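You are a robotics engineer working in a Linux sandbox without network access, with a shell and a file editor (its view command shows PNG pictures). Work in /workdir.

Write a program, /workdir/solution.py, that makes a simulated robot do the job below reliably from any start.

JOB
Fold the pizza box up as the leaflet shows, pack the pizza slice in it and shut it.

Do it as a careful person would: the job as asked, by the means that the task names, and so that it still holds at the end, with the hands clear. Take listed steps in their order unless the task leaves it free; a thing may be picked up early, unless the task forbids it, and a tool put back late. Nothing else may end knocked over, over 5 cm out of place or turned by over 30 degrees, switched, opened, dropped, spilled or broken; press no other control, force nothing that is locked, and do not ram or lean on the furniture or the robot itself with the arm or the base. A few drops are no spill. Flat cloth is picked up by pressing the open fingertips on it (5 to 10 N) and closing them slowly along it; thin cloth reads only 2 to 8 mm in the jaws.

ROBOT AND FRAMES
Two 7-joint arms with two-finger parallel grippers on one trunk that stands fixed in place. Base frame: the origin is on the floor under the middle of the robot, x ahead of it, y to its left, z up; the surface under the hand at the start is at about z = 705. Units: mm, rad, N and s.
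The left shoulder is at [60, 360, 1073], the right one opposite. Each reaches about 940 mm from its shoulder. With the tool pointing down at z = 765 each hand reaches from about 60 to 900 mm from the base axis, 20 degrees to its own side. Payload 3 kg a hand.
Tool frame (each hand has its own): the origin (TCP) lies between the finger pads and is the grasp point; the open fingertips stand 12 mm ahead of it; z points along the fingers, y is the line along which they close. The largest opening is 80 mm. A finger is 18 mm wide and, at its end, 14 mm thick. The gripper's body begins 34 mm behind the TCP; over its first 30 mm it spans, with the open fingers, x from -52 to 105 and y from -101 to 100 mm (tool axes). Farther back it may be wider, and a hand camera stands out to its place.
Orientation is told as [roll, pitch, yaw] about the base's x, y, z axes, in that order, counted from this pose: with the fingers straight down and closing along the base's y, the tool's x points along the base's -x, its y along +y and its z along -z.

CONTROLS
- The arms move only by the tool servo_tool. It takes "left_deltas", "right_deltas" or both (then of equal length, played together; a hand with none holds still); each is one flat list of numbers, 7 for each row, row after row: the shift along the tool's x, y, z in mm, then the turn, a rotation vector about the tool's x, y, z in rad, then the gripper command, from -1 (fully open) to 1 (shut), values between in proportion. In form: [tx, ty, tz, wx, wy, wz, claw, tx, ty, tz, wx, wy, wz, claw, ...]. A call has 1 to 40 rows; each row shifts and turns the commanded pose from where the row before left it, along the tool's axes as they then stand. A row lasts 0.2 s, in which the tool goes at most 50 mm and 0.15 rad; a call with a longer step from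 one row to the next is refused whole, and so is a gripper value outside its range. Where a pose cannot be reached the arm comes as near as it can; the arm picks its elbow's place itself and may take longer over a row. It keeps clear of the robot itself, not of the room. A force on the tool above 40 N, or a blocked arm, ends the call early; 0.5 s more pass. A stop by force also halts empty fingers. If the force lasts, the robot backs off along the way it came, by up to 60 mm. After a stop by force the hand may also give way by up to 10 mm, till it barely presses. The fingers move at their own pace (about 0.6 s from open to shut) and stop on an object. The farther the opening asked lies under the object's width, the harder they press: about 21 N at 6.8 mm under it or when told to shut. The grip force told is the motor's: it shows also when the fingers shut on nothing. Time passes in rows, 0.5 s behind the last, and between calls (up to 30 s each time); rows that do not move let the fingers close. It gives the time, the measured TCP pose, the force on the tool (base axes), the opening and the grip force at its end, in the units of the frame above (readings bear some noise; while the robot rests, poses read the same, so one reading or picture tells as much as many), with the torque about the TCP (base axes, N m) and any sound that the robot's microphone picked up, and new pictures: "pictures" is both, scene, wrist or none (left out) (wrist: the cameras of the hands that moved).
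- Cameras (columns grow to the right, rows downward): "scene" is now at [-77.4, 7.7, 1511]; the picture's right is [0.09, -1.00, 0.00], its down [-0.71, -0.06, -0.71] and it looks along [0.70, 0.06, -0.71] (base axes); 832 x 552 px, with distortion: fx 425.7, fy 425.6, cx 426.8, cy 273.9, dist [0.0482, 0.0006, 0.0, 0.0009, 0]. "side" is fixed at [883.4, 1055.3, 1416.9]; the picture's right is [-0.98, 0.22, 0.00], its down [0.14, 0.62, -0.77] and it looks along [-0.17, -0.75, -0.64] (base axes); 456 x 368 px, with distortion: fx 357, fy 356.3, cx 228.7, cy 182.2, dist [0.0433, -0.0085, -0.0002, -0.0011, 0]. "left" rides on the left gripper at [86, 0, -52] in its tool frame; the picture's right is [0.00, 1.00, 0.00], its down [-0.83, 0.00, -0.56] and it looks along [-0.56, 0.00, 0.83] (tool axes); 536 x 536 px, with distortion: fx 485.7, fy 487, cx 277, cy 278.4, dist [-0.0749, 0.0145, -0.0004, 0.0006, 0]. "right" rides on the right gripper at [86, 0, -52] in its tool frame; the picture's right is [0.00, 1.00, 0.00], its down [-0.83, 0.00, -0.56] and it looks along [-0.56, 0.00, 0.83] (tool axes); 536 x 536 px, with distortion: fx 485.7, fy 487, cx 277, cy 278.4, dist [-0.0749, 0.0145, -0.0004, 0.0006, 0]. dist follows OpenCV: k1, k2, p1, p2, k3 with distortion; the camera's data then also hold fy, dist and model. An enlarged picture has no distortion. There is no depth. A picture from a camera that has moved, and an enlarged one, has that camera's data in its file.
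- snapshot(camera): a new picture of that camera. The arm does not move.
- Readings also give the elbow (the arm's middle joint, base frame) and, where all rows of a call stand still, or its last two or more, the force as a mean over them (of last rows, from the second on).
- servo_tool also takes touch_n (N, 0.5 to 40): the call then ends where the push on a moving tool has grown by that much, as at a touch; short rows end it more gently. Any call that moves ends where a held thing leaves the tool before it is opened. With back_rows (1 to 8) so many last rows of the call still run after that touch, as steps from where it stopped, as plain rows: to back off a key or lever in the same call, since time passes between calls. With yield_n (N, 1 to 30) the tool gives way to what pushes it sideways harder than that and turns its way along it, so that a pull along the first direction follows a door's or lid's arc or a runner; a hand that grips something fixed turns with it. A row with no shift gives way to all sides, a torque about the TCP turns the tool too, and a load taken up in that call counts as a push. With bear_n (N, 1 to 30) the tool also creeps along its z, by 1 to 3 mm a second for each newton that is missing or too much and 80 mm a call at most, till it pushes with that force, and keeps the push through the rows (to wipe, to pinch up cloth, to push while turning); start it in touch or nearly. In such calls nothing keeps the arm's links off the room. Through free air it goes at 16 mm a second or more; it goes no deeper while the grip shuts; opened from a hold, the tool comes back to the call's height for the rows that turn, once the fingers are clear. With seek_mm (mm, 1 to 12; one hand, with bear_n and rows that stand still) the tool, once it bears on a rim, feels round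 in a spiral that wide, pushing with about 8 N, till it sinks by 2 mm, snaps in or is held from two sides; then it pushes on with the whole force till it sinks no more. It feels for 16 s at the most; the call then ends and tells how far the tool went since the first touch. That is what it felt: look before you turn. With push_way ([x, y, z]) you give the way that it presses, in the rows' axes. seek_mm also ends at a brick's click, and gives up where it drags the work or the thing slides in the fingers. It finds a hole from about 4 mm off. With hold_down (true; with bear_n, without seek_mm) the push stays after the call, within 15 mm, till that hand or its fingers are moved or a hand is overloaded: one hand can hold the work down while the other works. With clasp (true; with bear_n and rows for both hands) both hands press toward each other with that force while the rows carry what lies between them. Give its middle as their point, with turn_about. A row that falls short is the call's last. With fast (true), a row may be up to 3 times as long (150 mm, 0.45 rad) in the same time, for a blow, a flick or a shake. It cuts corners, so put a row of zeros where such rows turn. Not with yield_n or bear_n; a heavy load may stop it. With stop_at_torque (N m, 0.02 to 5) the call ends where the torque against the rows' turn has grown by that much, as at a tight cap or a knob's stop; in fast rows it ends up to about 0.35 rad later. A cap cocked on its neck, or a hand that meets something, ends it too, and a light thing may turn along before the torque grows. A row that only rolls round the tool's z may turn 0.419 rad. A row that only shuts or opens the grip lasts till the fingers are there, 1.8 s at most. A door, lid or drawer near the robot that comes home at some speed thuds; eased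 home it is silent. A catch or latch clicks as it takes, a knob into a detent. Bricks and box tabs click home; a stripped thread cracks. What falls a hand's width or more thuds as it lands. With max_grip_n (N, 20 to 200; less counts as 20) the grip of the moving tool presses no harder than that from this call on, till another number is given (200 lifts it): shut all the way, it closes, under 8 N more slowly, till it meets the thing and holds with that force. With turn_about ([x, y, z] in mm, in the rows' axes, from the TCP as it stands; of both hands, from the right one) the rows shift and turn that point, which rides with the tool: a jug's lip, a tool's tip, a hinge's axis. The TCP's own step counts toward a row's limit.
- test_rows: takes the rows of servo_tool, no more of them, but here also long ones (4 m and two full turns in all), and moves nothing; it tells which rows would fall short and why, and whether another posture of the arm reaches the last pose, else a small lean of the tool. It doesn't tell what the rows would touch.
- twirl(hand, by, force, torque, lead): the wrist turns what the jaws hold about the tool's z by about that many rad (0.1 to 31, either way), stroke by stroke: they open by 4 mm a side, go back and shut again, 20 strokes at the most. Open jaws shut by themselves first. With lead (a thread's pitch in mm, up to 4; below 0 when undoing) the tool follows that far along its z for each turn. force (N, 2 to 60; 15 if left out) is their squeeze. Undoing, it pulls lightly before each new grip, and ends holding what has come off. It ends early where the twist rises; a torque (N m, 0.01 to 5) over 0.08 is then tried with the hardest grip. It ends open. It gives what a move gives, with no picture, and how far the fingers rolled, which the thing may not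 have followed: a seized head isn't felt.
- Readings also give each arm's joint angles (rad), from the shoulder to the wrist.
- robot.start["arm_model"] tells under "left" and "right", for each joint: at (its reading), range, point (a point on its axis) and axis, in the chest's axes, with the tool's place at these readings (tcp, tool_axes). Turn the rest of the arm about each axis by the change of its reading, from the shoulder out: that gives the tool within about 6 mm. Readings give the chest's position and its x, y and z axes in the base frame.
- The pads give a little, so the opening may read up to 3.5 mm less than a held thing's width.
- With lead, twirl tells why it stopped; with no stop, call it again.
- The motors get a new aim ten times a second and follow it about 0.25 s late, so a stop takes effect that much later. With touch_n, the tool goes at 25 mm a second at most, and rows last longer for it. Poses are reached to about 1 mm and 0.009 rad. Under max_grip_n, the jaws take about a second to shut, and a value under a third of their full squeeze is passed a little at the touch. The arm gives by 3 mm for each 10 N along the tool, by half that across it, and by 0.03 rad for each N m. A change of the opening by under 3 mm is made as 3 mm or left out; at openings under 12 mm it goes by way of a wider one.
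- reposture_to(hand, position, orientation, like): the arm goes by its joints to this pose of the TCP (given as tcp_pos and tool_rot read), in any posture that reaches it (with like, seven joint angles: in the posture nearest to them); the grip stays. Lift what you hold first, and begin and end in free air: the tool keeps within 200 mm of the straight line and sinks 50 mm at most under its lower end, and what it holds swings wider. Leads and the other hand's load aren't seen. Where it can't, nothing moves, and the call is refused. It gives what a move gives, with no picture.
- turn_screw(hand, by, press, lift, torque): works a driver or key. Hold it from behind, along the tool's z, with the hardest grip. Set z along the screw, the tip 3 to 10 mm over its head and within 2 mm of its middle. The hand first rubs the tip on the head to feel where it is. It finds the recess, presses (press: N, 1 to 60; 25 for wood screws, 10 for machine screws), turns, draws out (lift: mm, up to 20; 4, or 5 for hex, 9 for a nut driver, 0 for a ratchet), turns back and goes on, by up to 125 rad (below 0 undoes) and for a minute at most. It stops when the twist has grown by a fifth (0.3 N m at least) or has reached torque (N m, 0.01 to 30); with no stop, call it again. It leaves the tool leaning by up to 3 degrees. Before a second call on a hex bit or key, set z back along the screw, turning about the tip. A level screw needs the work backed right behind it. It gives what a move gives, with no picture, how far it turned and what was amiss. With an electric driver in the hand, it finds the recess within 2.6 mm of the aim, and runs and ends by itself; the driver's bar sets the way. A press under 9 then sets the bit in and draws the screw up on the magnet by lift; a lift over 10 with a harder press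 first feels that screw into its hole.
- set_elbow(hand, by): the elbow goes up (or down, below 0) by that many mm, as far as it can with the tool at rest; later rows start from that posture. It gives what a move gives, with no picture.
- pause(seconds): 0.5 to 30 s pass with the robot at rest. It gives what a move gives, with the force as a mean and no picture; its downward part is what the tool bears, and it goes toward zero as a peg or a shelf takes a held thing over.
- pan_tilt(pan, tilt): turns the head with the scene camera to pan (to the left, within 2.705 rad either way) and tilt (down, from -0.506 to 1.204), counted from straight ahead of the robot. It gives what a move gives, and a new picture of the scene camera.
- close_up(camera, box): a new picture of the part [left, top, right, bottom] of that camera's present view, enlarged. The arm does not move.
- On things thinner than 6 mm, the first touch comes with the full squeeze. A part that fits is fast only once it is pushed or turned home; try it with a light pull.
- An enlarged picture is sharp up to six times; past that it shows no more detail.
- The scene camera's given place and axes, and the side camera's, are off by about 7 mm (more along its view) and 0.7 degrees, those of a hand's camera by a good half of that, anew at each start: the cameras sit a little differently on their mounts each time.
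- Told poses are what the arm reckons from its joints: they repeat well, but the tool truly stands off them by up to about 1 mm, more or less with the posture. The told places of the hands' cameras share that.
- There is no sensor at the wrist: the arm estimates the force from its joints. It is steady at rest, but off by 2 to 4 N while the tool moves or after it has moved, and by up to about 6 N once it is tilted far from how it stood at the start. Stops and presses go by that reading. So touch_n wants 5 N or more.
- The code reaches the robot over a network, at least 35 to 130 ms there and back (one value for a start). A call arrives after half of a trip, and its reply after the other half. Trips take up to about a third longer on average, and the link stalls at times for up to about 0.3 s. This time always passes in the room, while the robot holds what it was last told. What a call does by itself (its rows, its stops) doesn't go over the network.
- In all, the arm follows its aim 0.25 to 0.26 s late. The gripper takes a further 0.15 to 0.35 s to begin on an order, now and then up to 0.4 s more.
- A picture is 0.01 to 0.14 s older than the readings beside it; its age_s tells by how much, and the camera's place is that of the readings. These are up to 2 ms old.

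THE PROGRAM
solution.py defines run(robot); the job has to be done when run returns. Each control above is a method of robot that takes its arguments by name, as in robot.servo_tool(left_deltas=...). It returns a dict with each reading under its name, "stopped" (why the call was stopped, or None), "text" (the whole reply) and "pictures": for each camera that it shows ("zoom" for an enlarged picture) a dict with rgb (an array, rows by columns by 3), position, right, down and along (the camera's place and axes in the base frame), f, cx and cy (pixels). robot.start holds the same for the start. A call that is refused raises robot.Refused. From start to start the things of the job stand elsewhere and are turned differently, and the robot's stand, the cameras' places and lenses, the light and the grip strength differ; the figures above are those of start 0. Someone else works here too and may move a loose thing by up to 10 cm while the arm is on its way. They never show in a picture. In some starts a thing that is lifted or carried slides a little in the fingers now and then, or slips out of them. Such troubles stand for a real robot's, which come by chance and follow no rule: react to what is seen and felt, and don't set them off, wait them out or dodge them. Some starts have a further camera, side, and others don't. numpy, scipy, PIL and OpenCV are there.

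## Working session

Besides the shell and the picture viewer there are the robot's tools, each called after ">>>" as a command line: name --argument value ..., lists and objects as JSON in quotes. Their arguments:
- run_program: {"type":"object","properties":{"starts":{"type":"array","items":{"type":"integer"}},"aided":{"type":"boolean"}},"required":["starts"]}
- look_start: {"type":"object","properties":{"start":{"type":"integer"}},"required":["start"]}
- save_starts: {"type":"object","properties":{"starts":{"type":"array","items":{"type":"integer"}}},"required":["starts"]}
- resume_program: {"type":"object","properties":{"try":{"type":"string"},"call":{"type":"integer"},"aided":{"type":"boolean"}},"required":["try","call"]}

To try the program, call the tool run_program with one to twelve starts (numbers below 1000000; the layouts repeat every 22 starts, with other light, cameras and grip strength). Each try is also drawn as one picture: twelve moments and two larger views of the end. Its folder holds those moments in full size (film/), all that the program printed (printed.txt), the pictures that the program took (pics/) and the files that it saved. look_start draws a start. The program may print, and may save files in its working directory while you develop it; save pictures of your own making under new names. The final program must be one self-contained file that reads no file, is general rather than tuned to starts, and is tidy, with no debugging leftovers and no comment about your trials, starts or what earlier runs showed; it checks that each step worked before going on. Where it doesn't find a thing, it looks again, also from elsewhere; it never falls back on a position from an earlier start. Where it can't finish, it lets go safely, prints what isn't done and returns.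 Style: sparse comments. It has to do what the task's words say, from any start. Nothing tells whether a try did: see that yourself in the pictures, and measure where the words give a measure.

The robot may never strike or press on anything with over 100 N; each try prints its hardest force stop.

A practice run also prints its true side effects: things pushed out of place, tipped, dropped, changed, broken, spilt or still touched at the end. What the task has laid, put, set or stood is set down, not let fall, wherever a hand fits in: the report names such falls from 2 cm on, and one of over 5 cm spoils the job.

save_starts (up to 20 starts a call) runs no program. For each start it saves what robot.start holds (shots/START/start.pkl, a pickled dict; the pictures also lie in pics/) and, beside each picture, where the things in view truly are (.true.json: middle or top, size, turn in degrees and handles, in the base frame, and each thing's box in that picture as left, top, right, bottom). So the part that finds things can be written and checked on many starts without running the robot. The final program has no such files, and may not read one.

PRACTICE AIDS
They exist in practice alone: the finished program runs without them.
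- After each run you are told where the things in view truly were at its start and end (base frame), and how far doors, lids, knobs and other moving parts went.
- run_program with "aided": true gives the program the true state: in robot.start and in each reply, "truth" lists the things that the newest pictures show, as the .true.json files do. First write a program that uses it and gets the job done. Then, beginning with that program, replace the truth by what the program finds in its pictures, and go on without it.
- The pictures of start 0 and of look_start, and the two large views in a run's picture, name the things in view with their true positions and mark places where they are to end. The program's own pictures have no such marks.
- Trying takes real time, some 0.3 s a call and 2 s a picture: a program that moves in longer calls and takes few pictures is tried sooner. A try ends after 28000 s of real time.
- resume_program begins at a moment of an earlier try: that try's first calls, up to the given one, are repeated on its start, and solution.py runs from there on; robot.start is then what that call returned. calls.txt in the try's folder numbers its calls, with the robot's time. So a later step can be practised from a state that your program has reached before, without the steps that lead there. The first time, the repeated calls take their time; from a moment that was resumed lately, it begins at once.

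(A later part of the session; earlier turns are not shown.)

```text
The box is folded, packed and shut.

start 203: the program ran to its end; ended at 869 s after 395 calls; force stops 0; side effects: none; picture: runs/066_start203/film.png
truly, at the start (base frame, mm): pizza box middle [637.0, 255.0, 706.0], turned 14.0 degrees; pizza slice middle [630.0, -77.0, 726.0], turned -93.0 degrees; pizza box inside top [637.0, 257.0, 708.0], turned 14.0 degrees; pizza box left back ear middle [511.0, 327.0, 706.0], turned to 0.0 degrees (shut 90.0, open 0.0); pizza plate middle [635.0, -77.0, 714.0], turned -93.0 degrees; pizza box left side middle [534.0, 230.0, 706.0], turned to -0.0 degrees (shut 90.0, open 0.0); pizza box left lid wing middle [497.0, 433.0, 706.0], turned to 0.0 degrees (shut 90.0, open 0.0); pizza box back wall middle [613.0, 356.0, 706.0], turned to -0.0 degrees (shut 90.0, open 0.0); pizza box lid middle [589.0, 452.0, 706.0], turned to 0.0 degrees (shut 90.0, open 0.0); pizza box left front ear middle [558.0, 133.0, 706.0], turned to -0.0 degrees (shut 90.0, open 0.0); pizza box inner wall middle [677.0, 91.0, 706.0], turned to -0.0 degrees (shut 90.0, open 0.0); pizza box lid flap middle [567.0, 543.0, 706.0], turned to 0.0 degrees (shut 90.0, open 0.0); pizza box front wall middle [662.0, 154.0, 706.0], turned to -0.0 degrees (shut 90.0, open 0.0); pizza box wall top middle [670.0, 122.0, 706.0], turned to -0.0 degrees (shut 90.0, open 0.0); pizza box right back ear middle [716.0, 378.0, 706.0], turned to 0.0 degrees (shut 90.0, open 0.0); pizza box right lid wing middle [680.0, 477.0, 706.0], turned to 0.0 degrees (shut 90.0, open 0.0)
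truly, at the end (base frame, mm): pizza box middle [567.0, 127.0, 706.0], turned 5.0 degrees; pizza slice middle [568.0, 129.0, 724.0], turned -83.0 degrees; pizza box inside top [567.0, 128.0, 708.0], turned 5.0 degrees; pizza box wall top middle [574.0, 56.0, 765.0], turned to 94.1 degrees (shut 90.0, open 0.0); pizza box front wall middle [574.0, 53.0, 736.0], turned to 89.6 degrees (shut 90.0, open 0.0); pizza box inner wall middle [574.0, 60.0, 736.0], turned to 85.2 degrees (shut 90.0, open 0.0); pizza plate middle [635.0, -77.0, 714.0], turned -93.0 degrees; pizza box lid flap middle [573.0, 64.0, 738.0], turned to 86.6 degrees (shut 90.0, open 0.0); pizza box right front ear middle [621.0, 60.0, 736.0], turned to 89.6 degrees (shut 90.0, open 0.0); pizza box left front ear middle [527.0, 52.0, 736.0], turned to 89.6 degrees (shut 90.0, open 0.0); pizza box back wall middle [560.0, 201.0, 736.0], turned to 87.9 degrees (shut 90.0, open 0.0); pizza box lid middle [566.0, 134.0, 764.0], turned to 93.3 degrees (shut 90.0, open 0.0); pizza box right back ear middle [607.0, 202.0, 736.0], turned to 89.5 degrees (shut 90.0, open 0.0); pizza box left back ear middle [513.0, 193.0, 736.0], turned to 89.5 degrees (shut 90.0, open 0.0); pizza box right lid wing middle [636.0, 137.0, 742.0], turned to 95.8 degrees (shut 90.0, open 0.0); pizza box left lid wing middle [496.0, 124.0, 742.0], turned to 92.5 degrees (shut 90.0, open 0.0)
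truly, parts that move: pizza box left back ear turns from 90 (shut) to 0 (open) degrees: 0 at the start, -28.2 to 147.5 on the way, 89.5 at the end; pizza box left side turns from 90 (shut) to 0 (open) degrees: -0 at the start, -0.7 to 148.5 on the way, 89.7 at the end; pizza box left lid wing turns from 90 (shut) to 0 (open) degrees: 0 at the start, 0 to 159.9 on the way, 92.5 at the end; pizza box back wall turns from 90 (shut) to 0 (open) degrees: -0 at the start, -3.3 to 90.4 on the way, 87.9 at the end; pizza box lid turns from 90 (shut) to 0 (open) degrees: 0 at the start, -0.8 to 93.3 on the way, 93.3 at the end; pizza box left front ear turns from 90 (shut) to 0 (open) degrees: -0 at the start, -27.8 to 145.5 on the way, 89.6 at the end; pizza box inner wall turns from 90 (shut) to 0 (open) degrees: -0 at the start, -2.3 to 98.9 on the way, 85.2 at the end; pizza box lid flap turns from 90 (shut) to 0 (open) degrees: 0 at the start, 0 to 117.8 on the way, 86.6 at the end
The box is folded, packed and shut.

start 204: the program ran to its end; ended at 958 s after 426 calls; force stops 0; side effects: none; picture: runs/066_start204/film.png
truly, at the start (base frame, mm): pizza box middle [727.0, 214.0, 706.0], turned 19.0 degrees; pizza slice middle [752.0, -138.0, 726.0], turned -75.0 degrees; pizza box inside top [727.0, 216.0, 708.0], turned 19.0 degrees; pizza box left lid wing middle [571.0, 377.0, 706.0], turned to 0.0 degrees (shut 90.0, open 0.0); pizza box left back ear middle [594.0, 274.0, 706.0], turned to 0.0 degrees (shut 90.0, open 0.0); pizza box left side middle [627.0, 179.0, 706.0], turned to -0.0 degrees (shut 90.0, open 0.0); pizza box lid middle [661.0, 405.0, 706.0], turned to 0.0 degrees (shut 90.0, open 0.0); pizza box back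 wall middle [693.0, 312.0, 706.0], turned to -0.0 degrees (shut 90.0, open 0.0); pizza box lid flap middle [630.0, 493.0, 706.0], turned to 0.0 degrees (shut 90.0, open 0.0); pizza box left front ear middle [660.0, 85.0, 706.0], turned to -0.0 degrees (shut 90.0, open 0.0); pizza box right lid wing middle [749.0, 439.0, 706.0], turned to 0.0 degrees (shut 90.0, open 0.0); pizza box right back ear middle [795.0, 343.0, 706.0], turned to 0.0 degrees (shut 90.0, open 0.0)
truly, at the end (base frame, mm): pizza box middle [645.0, 67.0, 706.0], turned 5.0 degrees; pizza box inside top [644.0, 68.0, 708.0], turned 5.0 degrees; pizza box wall top middle [651.0, -4.0, 765.0], turned to 91.5 degrees (shut 90.0, open 0.0); pizza box front wall middle [651.0, -7.0, 736.0], turned to 89.5 degrees (shut 90.0, open 0.0); pizza box inner wall middle [651.0, 0.0, 736.0], turned to 87.8 degrees (shut 90.0, open 0.0); pizza box left front ear middle [604.0, -8.0, 736.0], turned to 89.6 degrees (shut 90.0, open 0.0); pizza box right front ear middle [698.0, 0.0, 736.0], turned to 89.6 degrees (shut 90.0, open 0.0); pizza box lid flap middle [650.0, 4.0, 735.0], turned to 85.8 degrees (shut 90.0, open 0.0); pizza plate middle [756.0, -137.0, 714.0], turned -75.0 degrees; pizza box back wall middle [638.0, 141.0, 736.0], turned to 88.2 degrees (shut 90.0, open 0.0); pizza box left back ear middle [591.0, 133.0, 736.0], turned to 89.5 degrees (shut 90.0, open 0.0); pizza box right back ear middle [685.0, 141.0, 736.0], turned to 89.5 degrees (shut 90.0, open 0.0); pizza box lid middle [644.0, 73.0, 763.0], turned to 94.1 degrees (shut 90.0, open 0.0); pizza box left lid wing middle [574.0, 64.0, 740.0], turned to 92.8 degrees (shut 90.0, open 0.0); pizza box right lid wing middle [714.0,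 77.0, 740.0], turned to 94.2 degrees (shut 90.0, open 0.0); pizza box left side middle [568.0, 60.0, 736.0], turned to 89.6 degrees (shut 90.0, open 0.0)
truly, parts that move: pizza box left lid wing turns from 90 (shut) to 0 (open) degrees: 0 at the start, 0 to 159.2 on the way, 92.8 at the end; pizza box left back ear turns from 90 (shut) to 0 (open) degrees: 0 at the start, -32.8 to 147.8 on the way, 89.5 at the end; pizza box left side turns from 90 (shut) to 0 (open) degrees: -0 at the start, -1.3 to 149.7 on the way, 89.6 at the end; pizza box lid turns from 90 (shut) to 0 (open) degrees: 0 at the start, -0.7 to 94.1 on the way, 94.1 at the end; pizza box back wall turns from 90 (shut) to 0 (open) degrees: -0 at the start, -2.8 to 90.4 on the way, 88.2 at the end; pizza box lid flap turns from 90 (shut) to 0 (open) degrees: 0 at the start, 0 to 115.6 on the way, 85.8 at the end; pizza box left front ear turns from 90 (shut) to 0 (open) degrees: -0 at the start, -32.4 to 145 on the way, 89.6 at the end; pizza box right lid wing turns from 90 (shut) to 0 (open) degrees: 0 at the start, 0 to 159.3 on the way, 94.2 at the end
The box is folded, packed and shut.

start 205: the program ran to its end; ended at 890 s after 391 calls; force stops 0; side effects: none; picture: runs/066_start205/film.png
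truly, at the start (base frame, mm): pizza box middle [654.0, 172.0, 706.0], turned -20.0 degrees; pizza slice middle [665.0, -188.0, 726.0], turned -89.0 degrees; pizza box inside top [654.0, 174.0, 708.0], turned -20.0 degrees; pizza plate middle [669.0, -188.0, 714.0], turned -89.0 degrees; pizza box left side middle [554.0, 208.0, 706.0], turned to -0.0 degrees (shut 90.0, open 0.0); pizza box left back ear middle [588.0, 302.0, 706.0], turned to 0.0 degrees (shut 90.0, open 0.0); pizza box inner wall middle [597.0, 13.0, 706.0], turned to -0.0 degrees (shut 90.0, open 0.0); pizza box left front ear middle [520.0, 114.0, 706.0], turned to -0.0 degrees (shut 90.0, open 0.0); pizza box wall top middle [608.0, 43.0, 706.0], turned to -0.0 degrees (shut 90.0, open 0.0); pizza box right front ear middle [720.0, 42.0, 706.0], turned to -0.0 degrees (shut 90.0, open 0.0); pizza box left lid wing middle [634.0, 397.0, 706.0], turned to 0.0 degrees (shut 90.0, open 0.0); pizza box back wall middle [689.0, 270.0, 706.0], turned to -0.0 degrees (shut 90.0, open 0.0); pizza box front wall middle [619.0, 74.0, 706.0], turned to -0.0 degrees (shut 90.0, open 0.0); coffee mill crank middle [790.0, -537.0, 903.0], turned to 0.0 degrees (shut 0.0, open 360.0); coffee mill middle [790.0, -470.0, 788.0], turned -90.0 degrees; coffee mill drawer middle [768.0, -470.0, 737.0], slid to 0.0 (shut 0.0, open 75.0)
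truly, at the end (base frame, mm): pizza box middle [584.0, 82.0, 706.0], turned 6.0 degrees; pizza box inside top [584.0, 84.0, 708.0], turned 6.0 degrees; pizza box wall top middle [592.0, 11.0, 766.0], turned to 85.2 degrees (shut 90.0, open 0.0); pizza box front wall middle [592.0, 8.0, 736.0], turned to 89.5 degrees (shut 90.0, open 0.0); pizza box inner wall middle [591.0, 15.0, 737.0], turned to 94.0 degrees (shut 90.0, open 0.0); pizza box lid flap middle [591.0, 20.0, 738.0], turned to 86.9 degrees (shut 90.0, open 0.0); pizza box back wall middle [576.0, 157.0, 736.0], turned to 87.9 degrees (shut 90.0, open 0.0); pizza plate middle [669.0, -188.0, 714.0], turned -89.0 degrees; pizza box lid middle [583.0, 89.0, 764.0], turned to 93.0 degrees (shut 90.0, open 0.0); pizza box left lid wing middle [513.0, 79.0, 742.0], turned to 92.6 degrees (shut 90.0, open 0.0); pizza box right lid wing middle [654.0, 93.0, 742.0], turned to 94.4 degrees (shut 90.0, open 0.0); pizza box left side middle [508.0, 74.0, 736.0], turned to 89.5 degrees (shut 90.0, open 0.0); pizza box right side middle [661.0, 90.0, 736.0], turned to 89.5 degrees (shut 90.0, open 0.0)
truly, parts that move: pizza box left side turns from 90 (shut) to 0 (open) degrees: -0 at the start, -0 to 148.6 on the way, 89.5 at the end; pizza box left back ear turns from 90 (shut) to 0 (open) degrees: 0 at the start, -28.4 to 147.4 on the way, 89.5 at the end; pizza box inner wall turns from 90 (shut) to 0 (open) degrees: -0 at the start, -0 to 129.5 on the way, 94 at the end; pizza box left front ear turns from 90 (shut) to 0 (open) degrees: -0 at the start, -28 to 145.8 on the way, 89.6 at the end; pizza box wall top turns from 90 (shut) to 0 (open) degrees: -0 at the start, -0.2 to 88.5 on the way, 85.2 at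 the end; pizza box right front ear turns from 90 (shut) to 0 (open) degrees: -0 at the start, -26 to 144.5 on the way, 89.6 at the end; pizza box left lid wing turns from 90 (shut) to 0 (open) degrees: 0 at the start, 0 to 159.5 on the way, 92.6 at the end; pizza box back wall turns from 90 (shut) to 0 (open) degrees: -0 at the start, -10.8 to 90.4 on the way, 87.9 at the end
The box is folded, packed and shut.

start 206: the program ran to its end; ended at 862 s after 361 calls; force stops 0; side effects: none; picture: runs/066_start206/film.png
truly, at the start (base frame, mm): pizza box middle [630.0, 131.0, 706.0], turned 10.0 degrees; pizza slice middle [586.0, -232.0, 726.0], turned -85.0 degrees; pizza box inside top [630.0, 133.0, 708.0], turned 10.0 degrees; pizza box left back ear middle [508.0, 212.0, 706.0], turned to 0.0 degrees (shut 90.0, open 0.0); pizza box left side middle [525.0, 113.0, 706.0], turned to -0.0 degrees (shut 90.0, open 0.0); pizza box back wall middle [612.0, 234.0, 706.0], turned to -0.0 degrees (shut 90.0, open 0.0); pizza box left lid wing middle [502.0, 318.0, 706.0], turned to 0.0 degrees (shut 90.0, open 0.0); pizza box left front ear middle [543.0, 15.0, 706.0], turned to -0.0 degrees (shut 90.0, open 0.0); pizza plate middle [590.0, -232.0, 714.0], turned -85.0 degrees; pizza box lid middle [595.0, 331.0, 706.0], turned to 0.0 degrees (shut 90.0, open 0.0); pizza box front wall middle [648.0, 29.0, 706.0], turned to -0.0 degrees (shut 90.0, open 0.0); pizza box wall top middle [654.0, -3.0, 706.0], turned to -0.0 degrees (shut 90.0, open 0.0); pizza box right back ear middle [717.0, 248.0, 706.0], turned to 0.0 degrees (shut 90.0, open 0.0); pizza box inner wall middle [659.0, -35.0, 706.0], turned to -0.0 degrees (shut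 90.0, open 0.0); pizza box right side middle [735.0, 150.0, 706.0], turned to -0.0 degrees (shut 90.0, open 0.0); pizza box lid flap middle [579.0, 423.0, 706.0], turned to 0.0 degrees (shut 90.0, open 0.0)
truly, at the end (base frame, mm): pizza box inside top [564.0, 76.0, 708.0], turned 6.0 degrees; pizza box wall top middle [572.0, 4.0, 765.0], turned to 91.8 degrees (shut 90.0, open 0.0); pizza box front wall middle [572.0, 1.0, 736.0], turned to 89.5 degrees (shut 90.0, open 0.0); pizza box inner wall middle [571.0, 8.0, 736.0], turned to 87.5 degrees (shut 90.0, open 0.0); pizza box lid flap middle [571.0, 12.0, 736.0], turned to 85.8 degrees (shut 90.0, open 0.0); pizza box back wall middle [556.0, 149.0, 736.0], turned to 88.0 degrees (shut 90.0, open 0.0); pizza plate middle [590.0, -232.0, 714.0], turned -85.0 degrees; pizza box lid middle [563.0, 81.0, 763.0], turned to 94.0 degrees (shut 90.0, open 0.0); pizza box left lid wing middle [493.0, 71.0, 741.0], turned to 92.1 degrees (shut 90.0, open 0.0); pizza box right lid wing middle [633.0, 86.0, 741.0], turned to 95.5 degrees (shut 90.0, open 0.0); pizza box left side middle [488.0, 66.0, 736.0], turned to 89.7 degrees (shut 90.0, open 0.0); pizza box right side middle [640.0, 82.0, 736.0], turned to 90.8 degrees (shut 90.0, open 0.0)
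truly, parts that move: pizza box left back ear turns from 90 (shut) to 0 (open) degrees: 0 at the start, -28.2 to 148.2 on the way, 89.5 at the end; pizza box left side turns from 90 (shut) to 0 (open) degrees: -0 at the start, -0 to 148.5 on the way, 89.7 at the end; pizza box back wall turns from 90 (shut) to 0 (open) degrees: -0 at the start, -3.2 to 90.4 on the way, 88 at the end; pizza box left lid wing turns from 90 (shut) to 0 (open) degrees: 0 at the start, 0 to 159.7 on the way, 92.1 at the end; pizza box left front ear turns from 90 (shut) to 0 (open) degrees: -0 at the start, -27.8 to 145.2 on the way, 89.6 at the end; pizza box lid turns from 90 (shut) to 0 (open) degrees: 0 at the start, -0.6 to 94.1 on the way, 94 at the end; pizza box front wall turns from 90 (shut) to 0 (open) degrees: -0 at the start, -2.9 to 90.5 on the way, 89.5 at the end; pizza box wall top turns from 90 (shut) to 0 (open) degrees: -0 at the start, -0.2 to 126.6 on the way, 91.8 at the end
The box is folded, packed and shut.

start 207: the program ran to its end; ended at 875 s after 376 calls; force stops 0; side effects: none; picture: runs/066_start207/film.png
truly, at the start (base frame, mm): pizza box middle [669.0, 197.0, 706.0], turned -13.0 degrees; pizza slice middle [666.0, -186.0, 726.0], turned -92.0 degrees; pizza box inside top [670.0, 199.0, 708.0], turned -13.0 degrees; pizza plate middle [670.0, -186.0, 714.0], turned -92.0 degrees; pizza box left back ear middle [588.0, 319.0, 706.0], turned to 0.0 degrees (shut 90.0, open 0.0); pizza box left side middle [566.0, 221.0, 706.0], turned to -0.0 degrees (shut 90.0, open 0.0); pizza box inner wall middle [632.0, 32.0, 706.0], turned to -0.0 degrees (shut 90.0, open 0.0); pizza box back wall middle [692.0, 299.0,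 706.0], turned to -0.0 degrees (shut 90.0, open 0.0); pizza box left lid wing middle [623.0, 419.0, 706.0], turned to 0.0 degrees (shut 90.0, open 0.0); pizza box wall top middle [639.0, 64.0, 706.0], turned to -0.0 degrees (shut 90.0, open 0.0); pizza box left front ear middle [544.0, 123.0, 706.0], turned to -0.0 degrees (shut 90.0, open 0.0); pizza box lid middle [714.0, 395.0, 706.0], turned to 0.0 degrees (shut 90.0, open 0.0); pizza box front wall middle [646.0, 96.0, 706.0], turned to -0.0 degrees (shut 90.0, open 0.0); pizza box right front ear middle [750.0, 76.0, 706.0], turned to -0.0 degrees (shut 90.0, open 0.0); pizza box right back ear middle [795.0, 271.0, 706.0], turned to 0.0 degrees (shut 90.0, open 0.0); pizza box right side middle [773.0, 174.0, 706.0], turned to -0.0 degrees (shut 90.0, open 0.0)
truly, at the end (base frame, mm): pizza box middle [593.0, 59.0, 707.0], turned 3.0 degrees; pizza slice middle [593.0, 60.0, 725.0], turned -87.0 degrees; pizza box inside top [592.0, 61.0, 708.0], turned 3.0 degrees; pizza box wall top middle [596.0, -12.0, 765.0], turned to 94.8 degrees (shut 90.0, open 0.0); pizza box front wall middle [596.0, -15.0, 736.0], turned to 89.6 degrees (shut 90.0, open 0.0); pizza box lid flap middle [596.0, -4.0, 738.0], turned to 86.8 degrees (shut 90.0, open 0.0); pizza box inner wall middle [596.0, -8.0, 736.0], turned to 84.4 degrees (shut 90.0, open 0.0); pizza box left front ear middle [549.0, -14.0, 736.0], turned to 89.6 degrees (shut 90.0, open 0.0); pizza box right front ear middle [643.0, -9.0, 736.0], turned to 89.6 degrees (shut 90.0, open 0.0); pizza plate middle [670.0, -186.0, 714.0], turned -92.0 degrees; pizza box back wall middle [589.0, 134.0, 736.0], turned to 87.9 degrees (shut 90.0, open 0.0); pizza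 box lid middle [592.0, 66.0, 764.0], turned to 93.0 degrees (shut 90.0, open 0.0); pizza box left back ear middle [542.0, 127.0, 736.0], turned to 89.5 degrees (shut 90.0, open 0.0); pizza box right back ear middle [636.0, 132.0, 736.0], turned to 89.5 degrees (shut 90.0, open 0.0); pizza box left lid wing middle [521.0, 59.0, 742.0], turned to 92.0 degrees (shut 90.0, open 0.0); pizza box right lid wing middle [662.0, 67.0, 742.0], turned to 95.1 degrees (shut 90.0, open 0.0)
truly, parts that move: pizza box left back ear turns from 90 (shut) to 0 (open) degrees: 0 at the start, -27.8 to 147.8 on the way, 89.5 at the end; pizza box left side turns from 90 (shut) to 0 (open) degrees: -0 at the start, -1 to 148.4 on the way, 89.8 at the end; pizza box inner wall turns from 90 (shut) to 0 (open) degrees: -0 at the start, -2.8 to 103.2 on the way, 84.4 at the end; pizza box back wall turns from 90 (shut) to 0 (open) degrees: -0 at the start, -2 to 90.4 on the way, 87.9 at the end; pizza box left lid wing turns from 90 (shut) to 0 (open) degrees: 0 at the start, 0 to 158.4 on the way, 92 at the end; pizza box wall top turns from 90 (shut) to 0 (open) degrees: -0 at the start, -0.2 to 122.2 on the way, 94.8 at the end; pizza box left front ear turns from 90 (shut) to 0 (open) degrees: -0 at the start, -27.8 to 145 on the way, 89.6 at the end; pizza box lid turns from 90 (shut) to 0 (open) degrees: 0 at the start, -0.9 to 93 on the way, 93 at the end
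  the fingers did not come to rest on the card
The box is folded, packed and shut.

start 208: the program ran to its end; ended at 830 s after 362 calls; force stops 0; side effects: none; picture: runs/066_start208/film.png
truly, at the start (base frame, mm): pizza box middle [609.0, 229.0, 706.0], turned 5.0 degrees; pizza slice middle [569.0, -84.0, 726.0], turned -86.0 degrees; pizza box inside top [609.0, 230.0, 708.0], turned 5.0 degrees; pizza box back wall middle [599.0, 332.0, 706.0], turned to -0.0 degrees (shut 90.0, open 0.0); pizza box lid middle [590.0, 430.0, 706.0], turned to 0.0 degrees (shut 90.0, open 0.0); pizza box left lid wing middle [496.0, 424.0, 706.0], turned to 0.0 degrees (shut 90.0, open 0.0); pizza box left back ear middle [494.0, 318.0, 706.0], turned to 0.0 degrees (shut 90.0, open 0.0); pizza box right lid wing middle [683.0, 442.0, 706.0], turned to 0.0 degrees (shut 90.0, open 0.0); pizza box lid flap middle [581.0, 523.0, 706.0], turned to 0.0 degrees (shut 90.0, open 0.0); pizza box right back ear middle [705.0, 338.0, 706.0], turned to 0.0 degrees (shut 90.0, open 0.0); pizza box left side middle [503.0, 219.0, 706.0], turned to -0.0 degrees (shut 90.0, open 0.0); pizza plate middle [573.0, -84.0, 714.0], turned -86.0 degrees; coffee mill crank middle [740.0, -437.0, 903.0], turned to 0.0 degrees (shut 0.0, open 360.0); pizza box right side middle [715.0, 239.0, 706.0], turned to -0.0 degrees (shut 90.0, open 0.0); pizza box inner wall middle [625.0, 60.0, 706.0], turned to -0.0 degrees (shut 90.0, open 0.0); coffee mill middle [740.0, -370.0, 788.0], turned -90.0 degrees
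truly, at the end (base frame, mm): pizza box middle [564.0, 135.0, 706.0], turned 5.0 degrees; pizza slice middle [563.0, 137.0, 724.0], turned -84.0 degrees; pizza box inside top [564.0, 137.0, 708.0], turned 5.0 degrees; pizza box wall top middle [570.0, 64.0, 765.0], turned to 90.7 degrees (shut 90.0, open 0.0); pizza plate middle [573.0, -84.0, 714.0], turned -86.0 degrees; pizza box front wall middle [570.0, 61.0, 736.0], turned to 89.5 degrees (shut 90.0, open 0.0); pizza box inner wall middle [570.0, 68.0, 736.0], turned to 88.6 degrees (shut 90.0, open 0.0); pizza box lid flap middle [569.0, 72.0, 738.0], turned to 87.2 degrees (shut 90.0, open 0.0); pizza box right front ear middle [617.0, 68.0, 736.0], turned to 89.6 degrees (shut 90.0, open 0.0); pizza box left front ear middle [523.0, 60.0, 736.0], turned to 89.6 degrees (shut 90.0, open 0.0); pizza box back wall middle [558.0, 210.0, 736.0], turned to 88.2 degrees (shut 90.0, open 0.0); pizza box lid middle [564.0, 142.0, 764.0], turned to 92.7 degrees (shut 90.0, open 0.0); pizza box right back ear middle [605.0, 210.0, 736.0], turned to 89.5 degrees (shut 90.0, open 0.0); pizza box left back ear middle [511.0, 202.0, 736.0], turned to 89.5 degrees (shut 90.0, open 0.0); pizza box right lid wing middle [634.0, 145.0, 742.0], turned to 94.5 degrees (shut 90.0, open 0.0); pizza box left lid wing middle [493.0, 133.0, 742.0], turned to 92.4 degrees (shut 90.0, open 0.0)
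truly, parts that move: pizza box back wall turns from 90 (shut) to 0 (open) degrees: -0 at the start, -3 to 90.4 on the way, 88.2 at the end; pizza box lid turns from 90 (shut) to 0 (open) degrees: 0 at the start, -0.7 to 92.7 on the way, 92.7 at the end; pizza box left lid wing turns from 90 (shut) to 0 (open) degrees: 0 at the start, 0 to 160 on the way, 92.4 at the end; pizza box left back ear turns from 90 (shut) to 0 (open) degrees: 0 at the start, -32.2 to 147.6 on the way, 89.5 at the end; pizza box right lid wing turns from 90 (shut) to 0 (open) degrees: 0 at the start, 0 to 159.6 on the way, 94.5 at the end; pizza box lid flap turns from 90 (shut) to 0 (open) degrees: 0 at the start, 0 to 118 on the way, 87.2 at the end; pizza box right back ear turns from 90 (shut) to 0 (open) degrees: 0 at the start, -26.6 to 147.1 on the way, 89.5 at the end; pizza box left side turns from 90 (shut) to 0 (open) degrees: -0 at the start, -0 to 149.5 on the way, 89.4 at the end
The box is folded, packed and shut.

start 209: the program ran to its end; ended at 974 s after 446 calls; force stops 1, the hardest at 40 N; side effects: none; picture: runs/066_start209/film.png
truly, at the start (base frame, mm): pizza box middle [656.0, 188.0, 706.0], turned -5.0 degrees; pizza slice middle [664.0, -178.0, 726.0], turned -74.0 degrees; pizza box inside top [656.0, 189.0, 708.0], turned -5.0 degrees; pizza plate middle [669.0, -177.0, 714.0], turned -74.0 degrees; pizza box inner wall middle [641.0, 19.0, 706.0], turned to -0.0 degrees (shut 90.0, open 0.0); pizza box left back ear middle [559.0, 297.0, 706.0], turned to 0.0 degrees (shut 90.0, open 0.0); pizza box back wall middle [665.0, 291.0, 706.0], turned to -0.0 degrees (shut 90.0, open 0.0); pizza box wall top middle [644.0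, 52.0, 706.0], turned to -0.0 degrees (shut 90.0, open 0.0); pizza box left side middle [550.0, 197.0, 706.0], turned to -0.0 degrees (shut 90.0, open 0.0); pizza box left lid wing middle [580.0, 401.0, 706.0], turned to 0.0 degrees (shut 90.0, open 0.0); pizza box lid middle [674.0, 389.0, 706.0], turned to 0.0 degrees (shut 90.0, open 0.0); pizza box left front ear middle [541.0, 97.0, 706.0], turned to -0.0 degrees (shut 90.0, open 0.0); pizza box front wall middle [647.0, 84.0, 706.0], turned to -0.0 degrees (shut 90.0, open 0.0); pizza box right back ear middle [770.0, 278.0, 706.0], turned to 0.0 degrees (shut 90.0, open 0.0); pizza box right side middle [762.0, 178.0, 706.0], turned to -0.0 degrees (shut 90.0, open 0.0); pizza box right lid wing middle [768.0, 384.0, 706.0], turned to 0.0 degrees (shut 90.0, open 0.0)
truly, at the end (base frame, mm): pizza box middle [587.0, 77.0, 706.0], turned 6.0 degrees; pizza box inside top [587.0, 78.0, 708.0], turned 6.0 degrees; pizza box wall top middle [594.0, 6.0, 765.0], turned to 94.7 degrees (shut 90.0, open 0.0); pizza box front wall middle [595.0, 3.0, 736.0], turned to 89.6 degrees (shut 90.0, open 0.0); pizza box inner wall middle [594.0, 10.0, 736.0], turned to 84.5 degrees (shut 90.0, open 0.0); pizza box lid flap middle [593.0, 14.0, 737.0], turned to 86.2 degrees (shut 90.0, open 0.0); pizza box left front ear middle [547.0, 1.0, 736.0], turned to 89.6 degrees (shut 90.0, open 0.0); pizza box right front ear middle [641.0, 11.0, 736.0], turned to 89.6 degrees (shut 90.0, open 0.0); pizza plate middle [669.0, -177.0, 714.0], turned -74.0 degrees; pizza box back wall middle [579.0, 151.0, 736.0], turned to 88.0 degrees (shut 90.0, open 0.0); pizza box left back ear middle [532.0, 142.0, 736.0], turned to 89.5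 degrees (shut 90.0, open 0.0); pizza box right back ear middle [626.0, 152.0, 736.0], turned to 89.5 degrees (shut 90.0, open 0.0); pizza box lid middle [586.0, 84.0, 764.0], turned to 93.6 degrees (shut 90.0, open 0.0); pizza box left lid wing middle [515.0, 73.0, 741.0], turned to 90.2 degrees (shut 90.0, open 0.0); pizza box right lid wing middle [656.0, 88.0, 741.0], turned to 95.0 degrees (shut 90.0, open 0.0); pizza box left side middle [511.0, 68.0, 736.0], turned to 89.8 degrees (shut 90.0, open 0.0)
truly, parts that move: pizza box inner wall turns from 90 (shut) to 0 (open) degrees: -0 at the start, -3 to 99.3 on the way, 84.5 at the end; pizza box left back ear turns from 90 (shut) to 0 (open) degrees: 0 at the start, -27.8 to 148 on the way, 89.5 at the end; pizza box back wall turns from 90 (shut) to 0 (open) degrees: -0 at the start, -3.6 to 90.4 on the way, 88 at the end; pizza box wall top turns from 90 (shut) to 0 (open) degrees: -0 at the start, -0.2 to 126.9 on the way, 94.7 at the end; pizza box left side turns from 90 (shut) to 0 (open) degrees: -0 at the start, -1.5 to 148.4 on the way, 89.8 at the end; pizza box left lid wing turns from 90 (shut) to 0 (open) degrees: 0 at the start, 0 to 157.7 on the way, 90.2 at the end; pizza box lid turns from 90 (shut) to 0 (open) degrees: 0 at the start, -0.8 to 93.6 on the way, 93.6 at the end; pizza box left front ear turns from 90 (shut) to 0 (open) degrees: -0 at the start, -27.8 to 144.6 on the way, 89.6 at the end
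  the box is not to be seen
  the box is not to be seen
  stopped in row 5 (left hand): the force on the tool passed its limit at 40 N (the readings are from after the stop); the commanded pose is now the measured one
The box is folded, packed and shut.

start 210: the program ran to its end; ended at 979 s after 451 calls; force stops 0; side effects: none; picture: runs/066_start210/film.png
truly, at the start (base frame, mm): pizza box middle [601.0, 223.0, 706.0], turned 26.0 degrees; pizza slice middle [560.0, -74.0, 726.0], turned -89.0 degrees; pizza box inside top [601.0, 225.0, 708.0], turned 26.0 degrees; pizza plate middle [565.0, -74.0, 714.0], turned -89.0 degrees; pizza box left lid wing middle [428.0, 368.0, 706.0], turned to 0.0 degrees (shut 90.0, open 0.0); pizza box left back ear middle [463.0, 268.0, 706.0], turned to 0.0 degrees (shut 90.0, open 0.0); pizza box left front ear middle [549.0, 87.0, 706.0], turned to -0.0 degrees (shut 90.0, open 0.0); pizza box lid middle [514.0, 406.0, 706.0], turned to 0.0 degrees (shut 90.0, open 0.0); pizza box back wall middle [557.0, 317.0, 706.0], turned to -0.0 degrees (shut 90.0, open 0.0); pizza box left side middle [506.0, 177.0, 706.0], turned to -0.0 degrees (shut 90.0, open 0.0); pizza box lid flap middle [474.0, 490.0, 706.0], turned to 0.0 degrees (shut 90.0, open 0.0); pizza box right lid wing middle [598.0, 449.0, 706.0], turned to 0.0 degrees (shut 90.0, open 0.0); pizza box inner wall middle [675.0, 71.0, 706.0], turned to -0.0 degrees (shut 90.0, open 0.0); pizza box right back ear middle [654.0, 359.0, 706.0], turned to 0.0 degrees (shut 90.0, open 0.0); pizza box wall top middle [660.0, 100.0, 706.0], turned to -0.0 degrees (shut 90.0, open 0.0); pizza box front wall middle [646.0, 130.0, 706.0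], turned to -0.0 degrees (shut 90.0, open 0.0)
truly, at the end (base frame, mm): pizza box middle [567.0, 128.0, 706.0], turned 4.0 degrees; pizza slice middle [565.0, 131.0, 724.0], turned -85.0 degrees; pizza box inside top [566.0, 129.0, 708.0], turned 4.0 degrees; pizza box wall top middle [571.0, 57.0, 766.0], turned to 85.6 degrees (shut 90.0, open 0.0); pizza plate middle [565.0, -74.0, 714.0], turned -89.0 degrees; pizza box front wall middle [572.0, 53.0, 736.0], turned to 89.5 degrees (shut 90.0, open 0.0); pizza box inner wall middle [571.0, 61.0, 737.0], turned to 93.7 degrees (shut 90.0, open 0.0); pizza box lid flap middle [571.0, 65.0, 737.0], turned to 86.2 degrees (shut 90.0, open 0.0); pizza box left front ear middle [524.0, 54.0, 736.0], turned to 89.6 degrees (shut 90.0, open 0.0); pizza box right front ear middle [619.0, 60.0, 736.0], turned to 89.6 degrees (shut 90.0, open 0.0); pizza box back wall middle [561.0, 203.0, 736.0], turned to 88.0 degrees (shut 90.0, open 0.0); pizza box left back ear middle [515.0, 195.0, 736.0], turned to 89.5 degrees (shut 90.0, open 0.0); pizza box right back ear middle [609.0, 202.0, 736.0], turned to 89.5 degrees (shut 90.0, open 0.0); pizza box lid middle [566.0, 135.0, 764.0], turned to 93.7 degrees (shut 90.0, open 0.0); pizza box left lid wing middle [495.0, 127.0, 741.0], turned to 92.4 degrees (shut 90.0, open 0.0); pizza box right lid wing middle [636.0, 137.0, 741.0], turned to 95.0 degrees (shut 90.0, open 0.0)
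truly, parts that move: pizza box left lid wing turns from 90 (shut) to 0 (open) degrees: 0 at the start, 0 to 159.5 on the way, 92.4 at the end; pizza box left back ear turns from 90 (shut) to 0 (open) degrees: 0 at the start, -27.1 to 147.9 on the way, 89.5 at the end; pizza box left front ear turns from 90 (shut) to 0 (open) degrees: -0 at the start, -26.7 to 145.7 on the way, 89.6 at the end; pizza box lid turns from 90 (shut) to 0 (open) degrees: 0 at the start, -0.7 to 93.7 on the way, 93.7 at the end; pizza box back wall turns from 90 (shut) to 0 (open) degrees: -0 at the start, -0.9 to 90.4 on the way, 88 at the end; pizza box left side turns from 90 (shut) to 0 (open) degrees: -0 at the start, -0 to 147.7 on the way, 89.6 at the end; pizza box lid flap turns from 90 (shut) to 0 (open) degrees: 0 at the start, 0 to 114.7 on the way, 86.2 at the end; pizza box right lid wing turns from 90 (shut) to 0 (open) degrees: 0 at the start, 0 to 160.5 on the way, 95 at the end
  the box has been moved
The box is folded, packed and shut.

start 211: the program ran to its end; ended at 923 s after 432 calls; force stops 0; side effects: none; picture: runs/066_start211/film.png
truly, at the start (base frame, mm): pizza box middle [589.0, 66.0, 706.0], turned 26.0 degrees; pizza slice middle [584.0, -278.0, 726.0], turned -76.0 degrees; pizza box inside top [588.0, 67.0, 708.0], turned 26.0 degrees; pizza box back wall middle [543.0, 159.0, 706.0], turned to -0.0 degrees (shut 90.0, open 0.0); pizza box lid middle [500.0, 247.0, 706.0], turned to 0.0 degrees (shut 90.0, open 0.0); pizza plate middle [588.0, -276.0, 714.0], turned -76.0 degrees; pizza box right back ear middle [640.0, 202.0, 706.0], turned to 0.0 degrees (shut 90.0, open 0.0); pizza box left back ear middle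 [450.0, 109.0, 706.0], turned to 0.0 degrees (shut 90.0, open 0.0); pizza box right lid wing middle [583.0, 292.0, 706.0], turned to 0.0 degrees (shut 90.0, open 0.0); pizza box left lid wing middle [414.0, 209.0, 706.0], turned to 0.0 degrees (shut 90.0, open 0.0); pizza box left front ear middle [538.0, -71.0, 706.0], turned to -0.0 degrees (shut 90.0, open 0.0); pizza box right side middle [684.0, 113.0, 706.0], turned to -0.0 degrees (shut 90.0, open 0.0); pizza box left side middle [494.0, 19.0, 706.0], turned to -0.0 degrees (shut 90.0, open 0.0); pizza box lid flap middle [458.0, 332.0, 706.0], turned to 0.0 degrees (shut 90.0, open 0.0); pizza box inner wall middle [663.0, -86.0, 706.0], turned to -0.0 degrees (shut 90.0, open 0.0); pizza box wall top middle [649.0, -57.0, 706.0], turned to -0.0 degrees (shut 90.0, open 0.0)
truly, at the end (base frame, mm): pizza box middle [564.0, 74.0, 706.0], turned 5.0 degrees; pizza box inside top [564.0, 75.0, 708.0], turned 5.0 degrees; pizza box wall top middle [570.0, 3.0, 766.0], turned to 86.2 degrees (shut 90.0, open 0.0); pizza box front wall middle [570.0, 0.0, 736.0], turned to 89.5 degrees (shut 90.0, open 0.0); pizza box inner wall middle [570.0, 7.0, 737.0], turned to 93.1 degrees (shut 90.0, open 0.0); pizza box lid flap middle [569.0, 11.0, 737.0], turned to 87.1 degrees (shut 90.0, open 0.0); pizza box back wall middle [557.0, 148.0, 736.0], turned to 88.7 degrees (shut 90.0, open 0.0); pizza box lid middle [563.0, 80.0, 763.0], turned to 92.9 degrees (shut 90.0, open 0.0); pizza plate middle [588.0, -276.0, 714.0], turned -76.0 degrees; pizza box right lid wing middle [633.0, 83.0, 741.0], turned to 95.5 degrees (shut 90.0, open 0.0); pizza box left lid wing middle [493.0, 71.0, 741.0], turned to 92.2 degrees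 (shut 90.0, open 0.0); pizza box left side middle [487.0, 67.0, 736.0], turned to 89.5 degrees (shut 90.0, open 0.0); pizza box right side middle [640.0, 80.0, 736.0], turned to 89.5 degrees (shut 90.0, open 0.0); pizza box leaflet middle [951.0, 343.0, 838.0], turned -89.0 degrees
truly, parts that move: pizza box back wall turns from 90 (shut) to 0 (open) degrees: -0 at the start, -4.2 to 90.4 on the way, 88.7 at the end; pizza box lid turns from 90 (shut) to 0 (open) degrees: 0 at the start, -0.9 to 92.9 on the way, 92.9 at the end; pizza box right back ear turns from 90 (shut) to 0 (open) degrees: 0 at the start, -27.8 to 146.6 on the way, 89.5 at the end; pizza box left back ear turns from 90 (shut) to 0 (open) degrees: 0 at the start, -28.5 to 147.9 on the way, 89.5 at the end; pizza box right lid wing turns from 90 (shut) to 0 (open) degrees: 0 at the start, 0 to 160.8 on the way, 95.5 at the end; pizza box left lid wing turns from 90 (shut) to 0 (open) degrees: 0 at the start, 0 to 160.7 on the way, 92.2 at the end; pizza box left front ear turns from 90 (shut) to 0 (open) degrees: -0 at the start, -28.1 to 144.3 on the way, 89.6 at the end; pizza box right side turns from 90 (shut) to 0 (open) degrees: -0 at the start, -0 to 148.4 on the way, 89.5 at the end
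The box is folded, packed and shut.
```

```bash
cd /workdir; ls runs/066_start201 runs/066_start201/pics | head -120; cat runs/066_start201/printed.txt; tail -70 runs/066_start201/calls.txt | cut -c1-220
```

```text
runs/066_start201:
calls.txt
film
film.png
pics
printed.txt
solution.py

runs/066_start201/pics:
000_left.json
000_left.png
000_right.json
000_right.png
000_scene.json
000_scene.png
000_side.json
000_side.png
001_left.json
001_left.png
003_right.json
003_right.png
009_left.json
009_left.png
028_left.json
028_left.png
033_left.json
033_left.png
036_left.json
036_left.png
041_left.json
041_left.png
043_right.json
043_right.png
046_right.json
046_right.png
048_right.json
048_right.png
053_left.json
053_left.png
075_left.json
075_left.png
089_left.json
089_left.png
108_left.json
108_left.png
119_left.json
119_left.png
167_right.json
167_right.png
185_right.json
185_right.png
193_right.json
193_right.png
237_left.json
237_left.png
239_left.json
239_left.png
246_left.json
246_left.png
249_left.json
249_left.png
255_left.json
255_left.png
267_left.json
267_left.png
275_left.json
275_left.png
288_left.json
288_left.png
296_left.json
296_left.png
312_left.json
312_left.png
320_left.json
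320_left.png
338_left.json
338_left.png
344_left.json
344_left.png
354_left.json
354_left.png
361_left.json
361_left.png
372_left.json
372_left.png
  the fingers did not come to rest on the card
  the panel has stayed at 1 degrees
  the fingers did not come to rest on the card
  the fingers did not come to rest on the card
Not done: the back wall; packing the slice; shutting the lid
259 635.0 s servo_tool
260 636.0 s servo_tool
261 636.8 s servo_tool
262 637.6 s servo_tool
263 644.6 s servo_tool
264 647.1 s servo_tool
265 649.3 s servo_tool
266 649.4 s snapshot
267 653.1 s servo_tool
268 654.9 s servo_tool
269 659.1 s servo_tool
270 665.7 s pause
271 668.9 s servo_tool
272 672.7 s servo_tool
273 672.8 s snapshot
274 676.3 s servo_tool
275 677.4 s reposture_to
276 678.9 s reposture_to
277 680.5 s servo_tool
278 682.4 s servo_tool
279 683.7 s reposture_to
280 685.3 s reposture_to
281 687.2 s servo_tool
282 689.4 s servo_tool
283 691.8 s servo_tool
284 693.0 s servo_tool
285 694.6 s servo_tool
286 695.9 s reposture_to
287 697.1 s servo_tool
288 699.0 s servo_tool
289 702.4 s servo_tool
290 702.5 s snapshot
291 707.4 s servo_tool
292 709.2 s servo_tool
293 711.2 s servo_tool
294 713.4 s servo_tool
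295 715.0 s servo_tool
296 715.1 s snapshot
297 717.0 s servo_tool
298 720.1 s servo_tool
299 721.4 s servo_tool
300 726.9 s servo_tool
301 732.5 s pause
302 735.7 s servo_tool
303 737.8 s servo_tool
304 741.7 s servo_tool
305 741.8 s snapshot
306 744.5 s servo_tool
307 745.8 s servo_tool
308 747.4 s servo_tool
309 748.5 s servo_tool
310 751.9 s servo_tool
311 755.3 s servo_tool
312 755.4 s snapshot
313 758.9 s servo_tool
314 760.7 s servo_tool
315 762.7 s servo_tool
316 764.9 s servo_tool
317 767.3 s servo_tool
318 768.5 s servo_tool
319 770.0 s servo_tool
320 771.2 s servo_tool
321 773.6 s servo_tool
322 777.1 s servo_tool
323 777.2 s snapshot
324 781.5 s servo_tool
325 783.3 s servo_tool
326 785.3 s servo_tool
327 787.5 s servo_tool
328 790.0 s servo_tool
```

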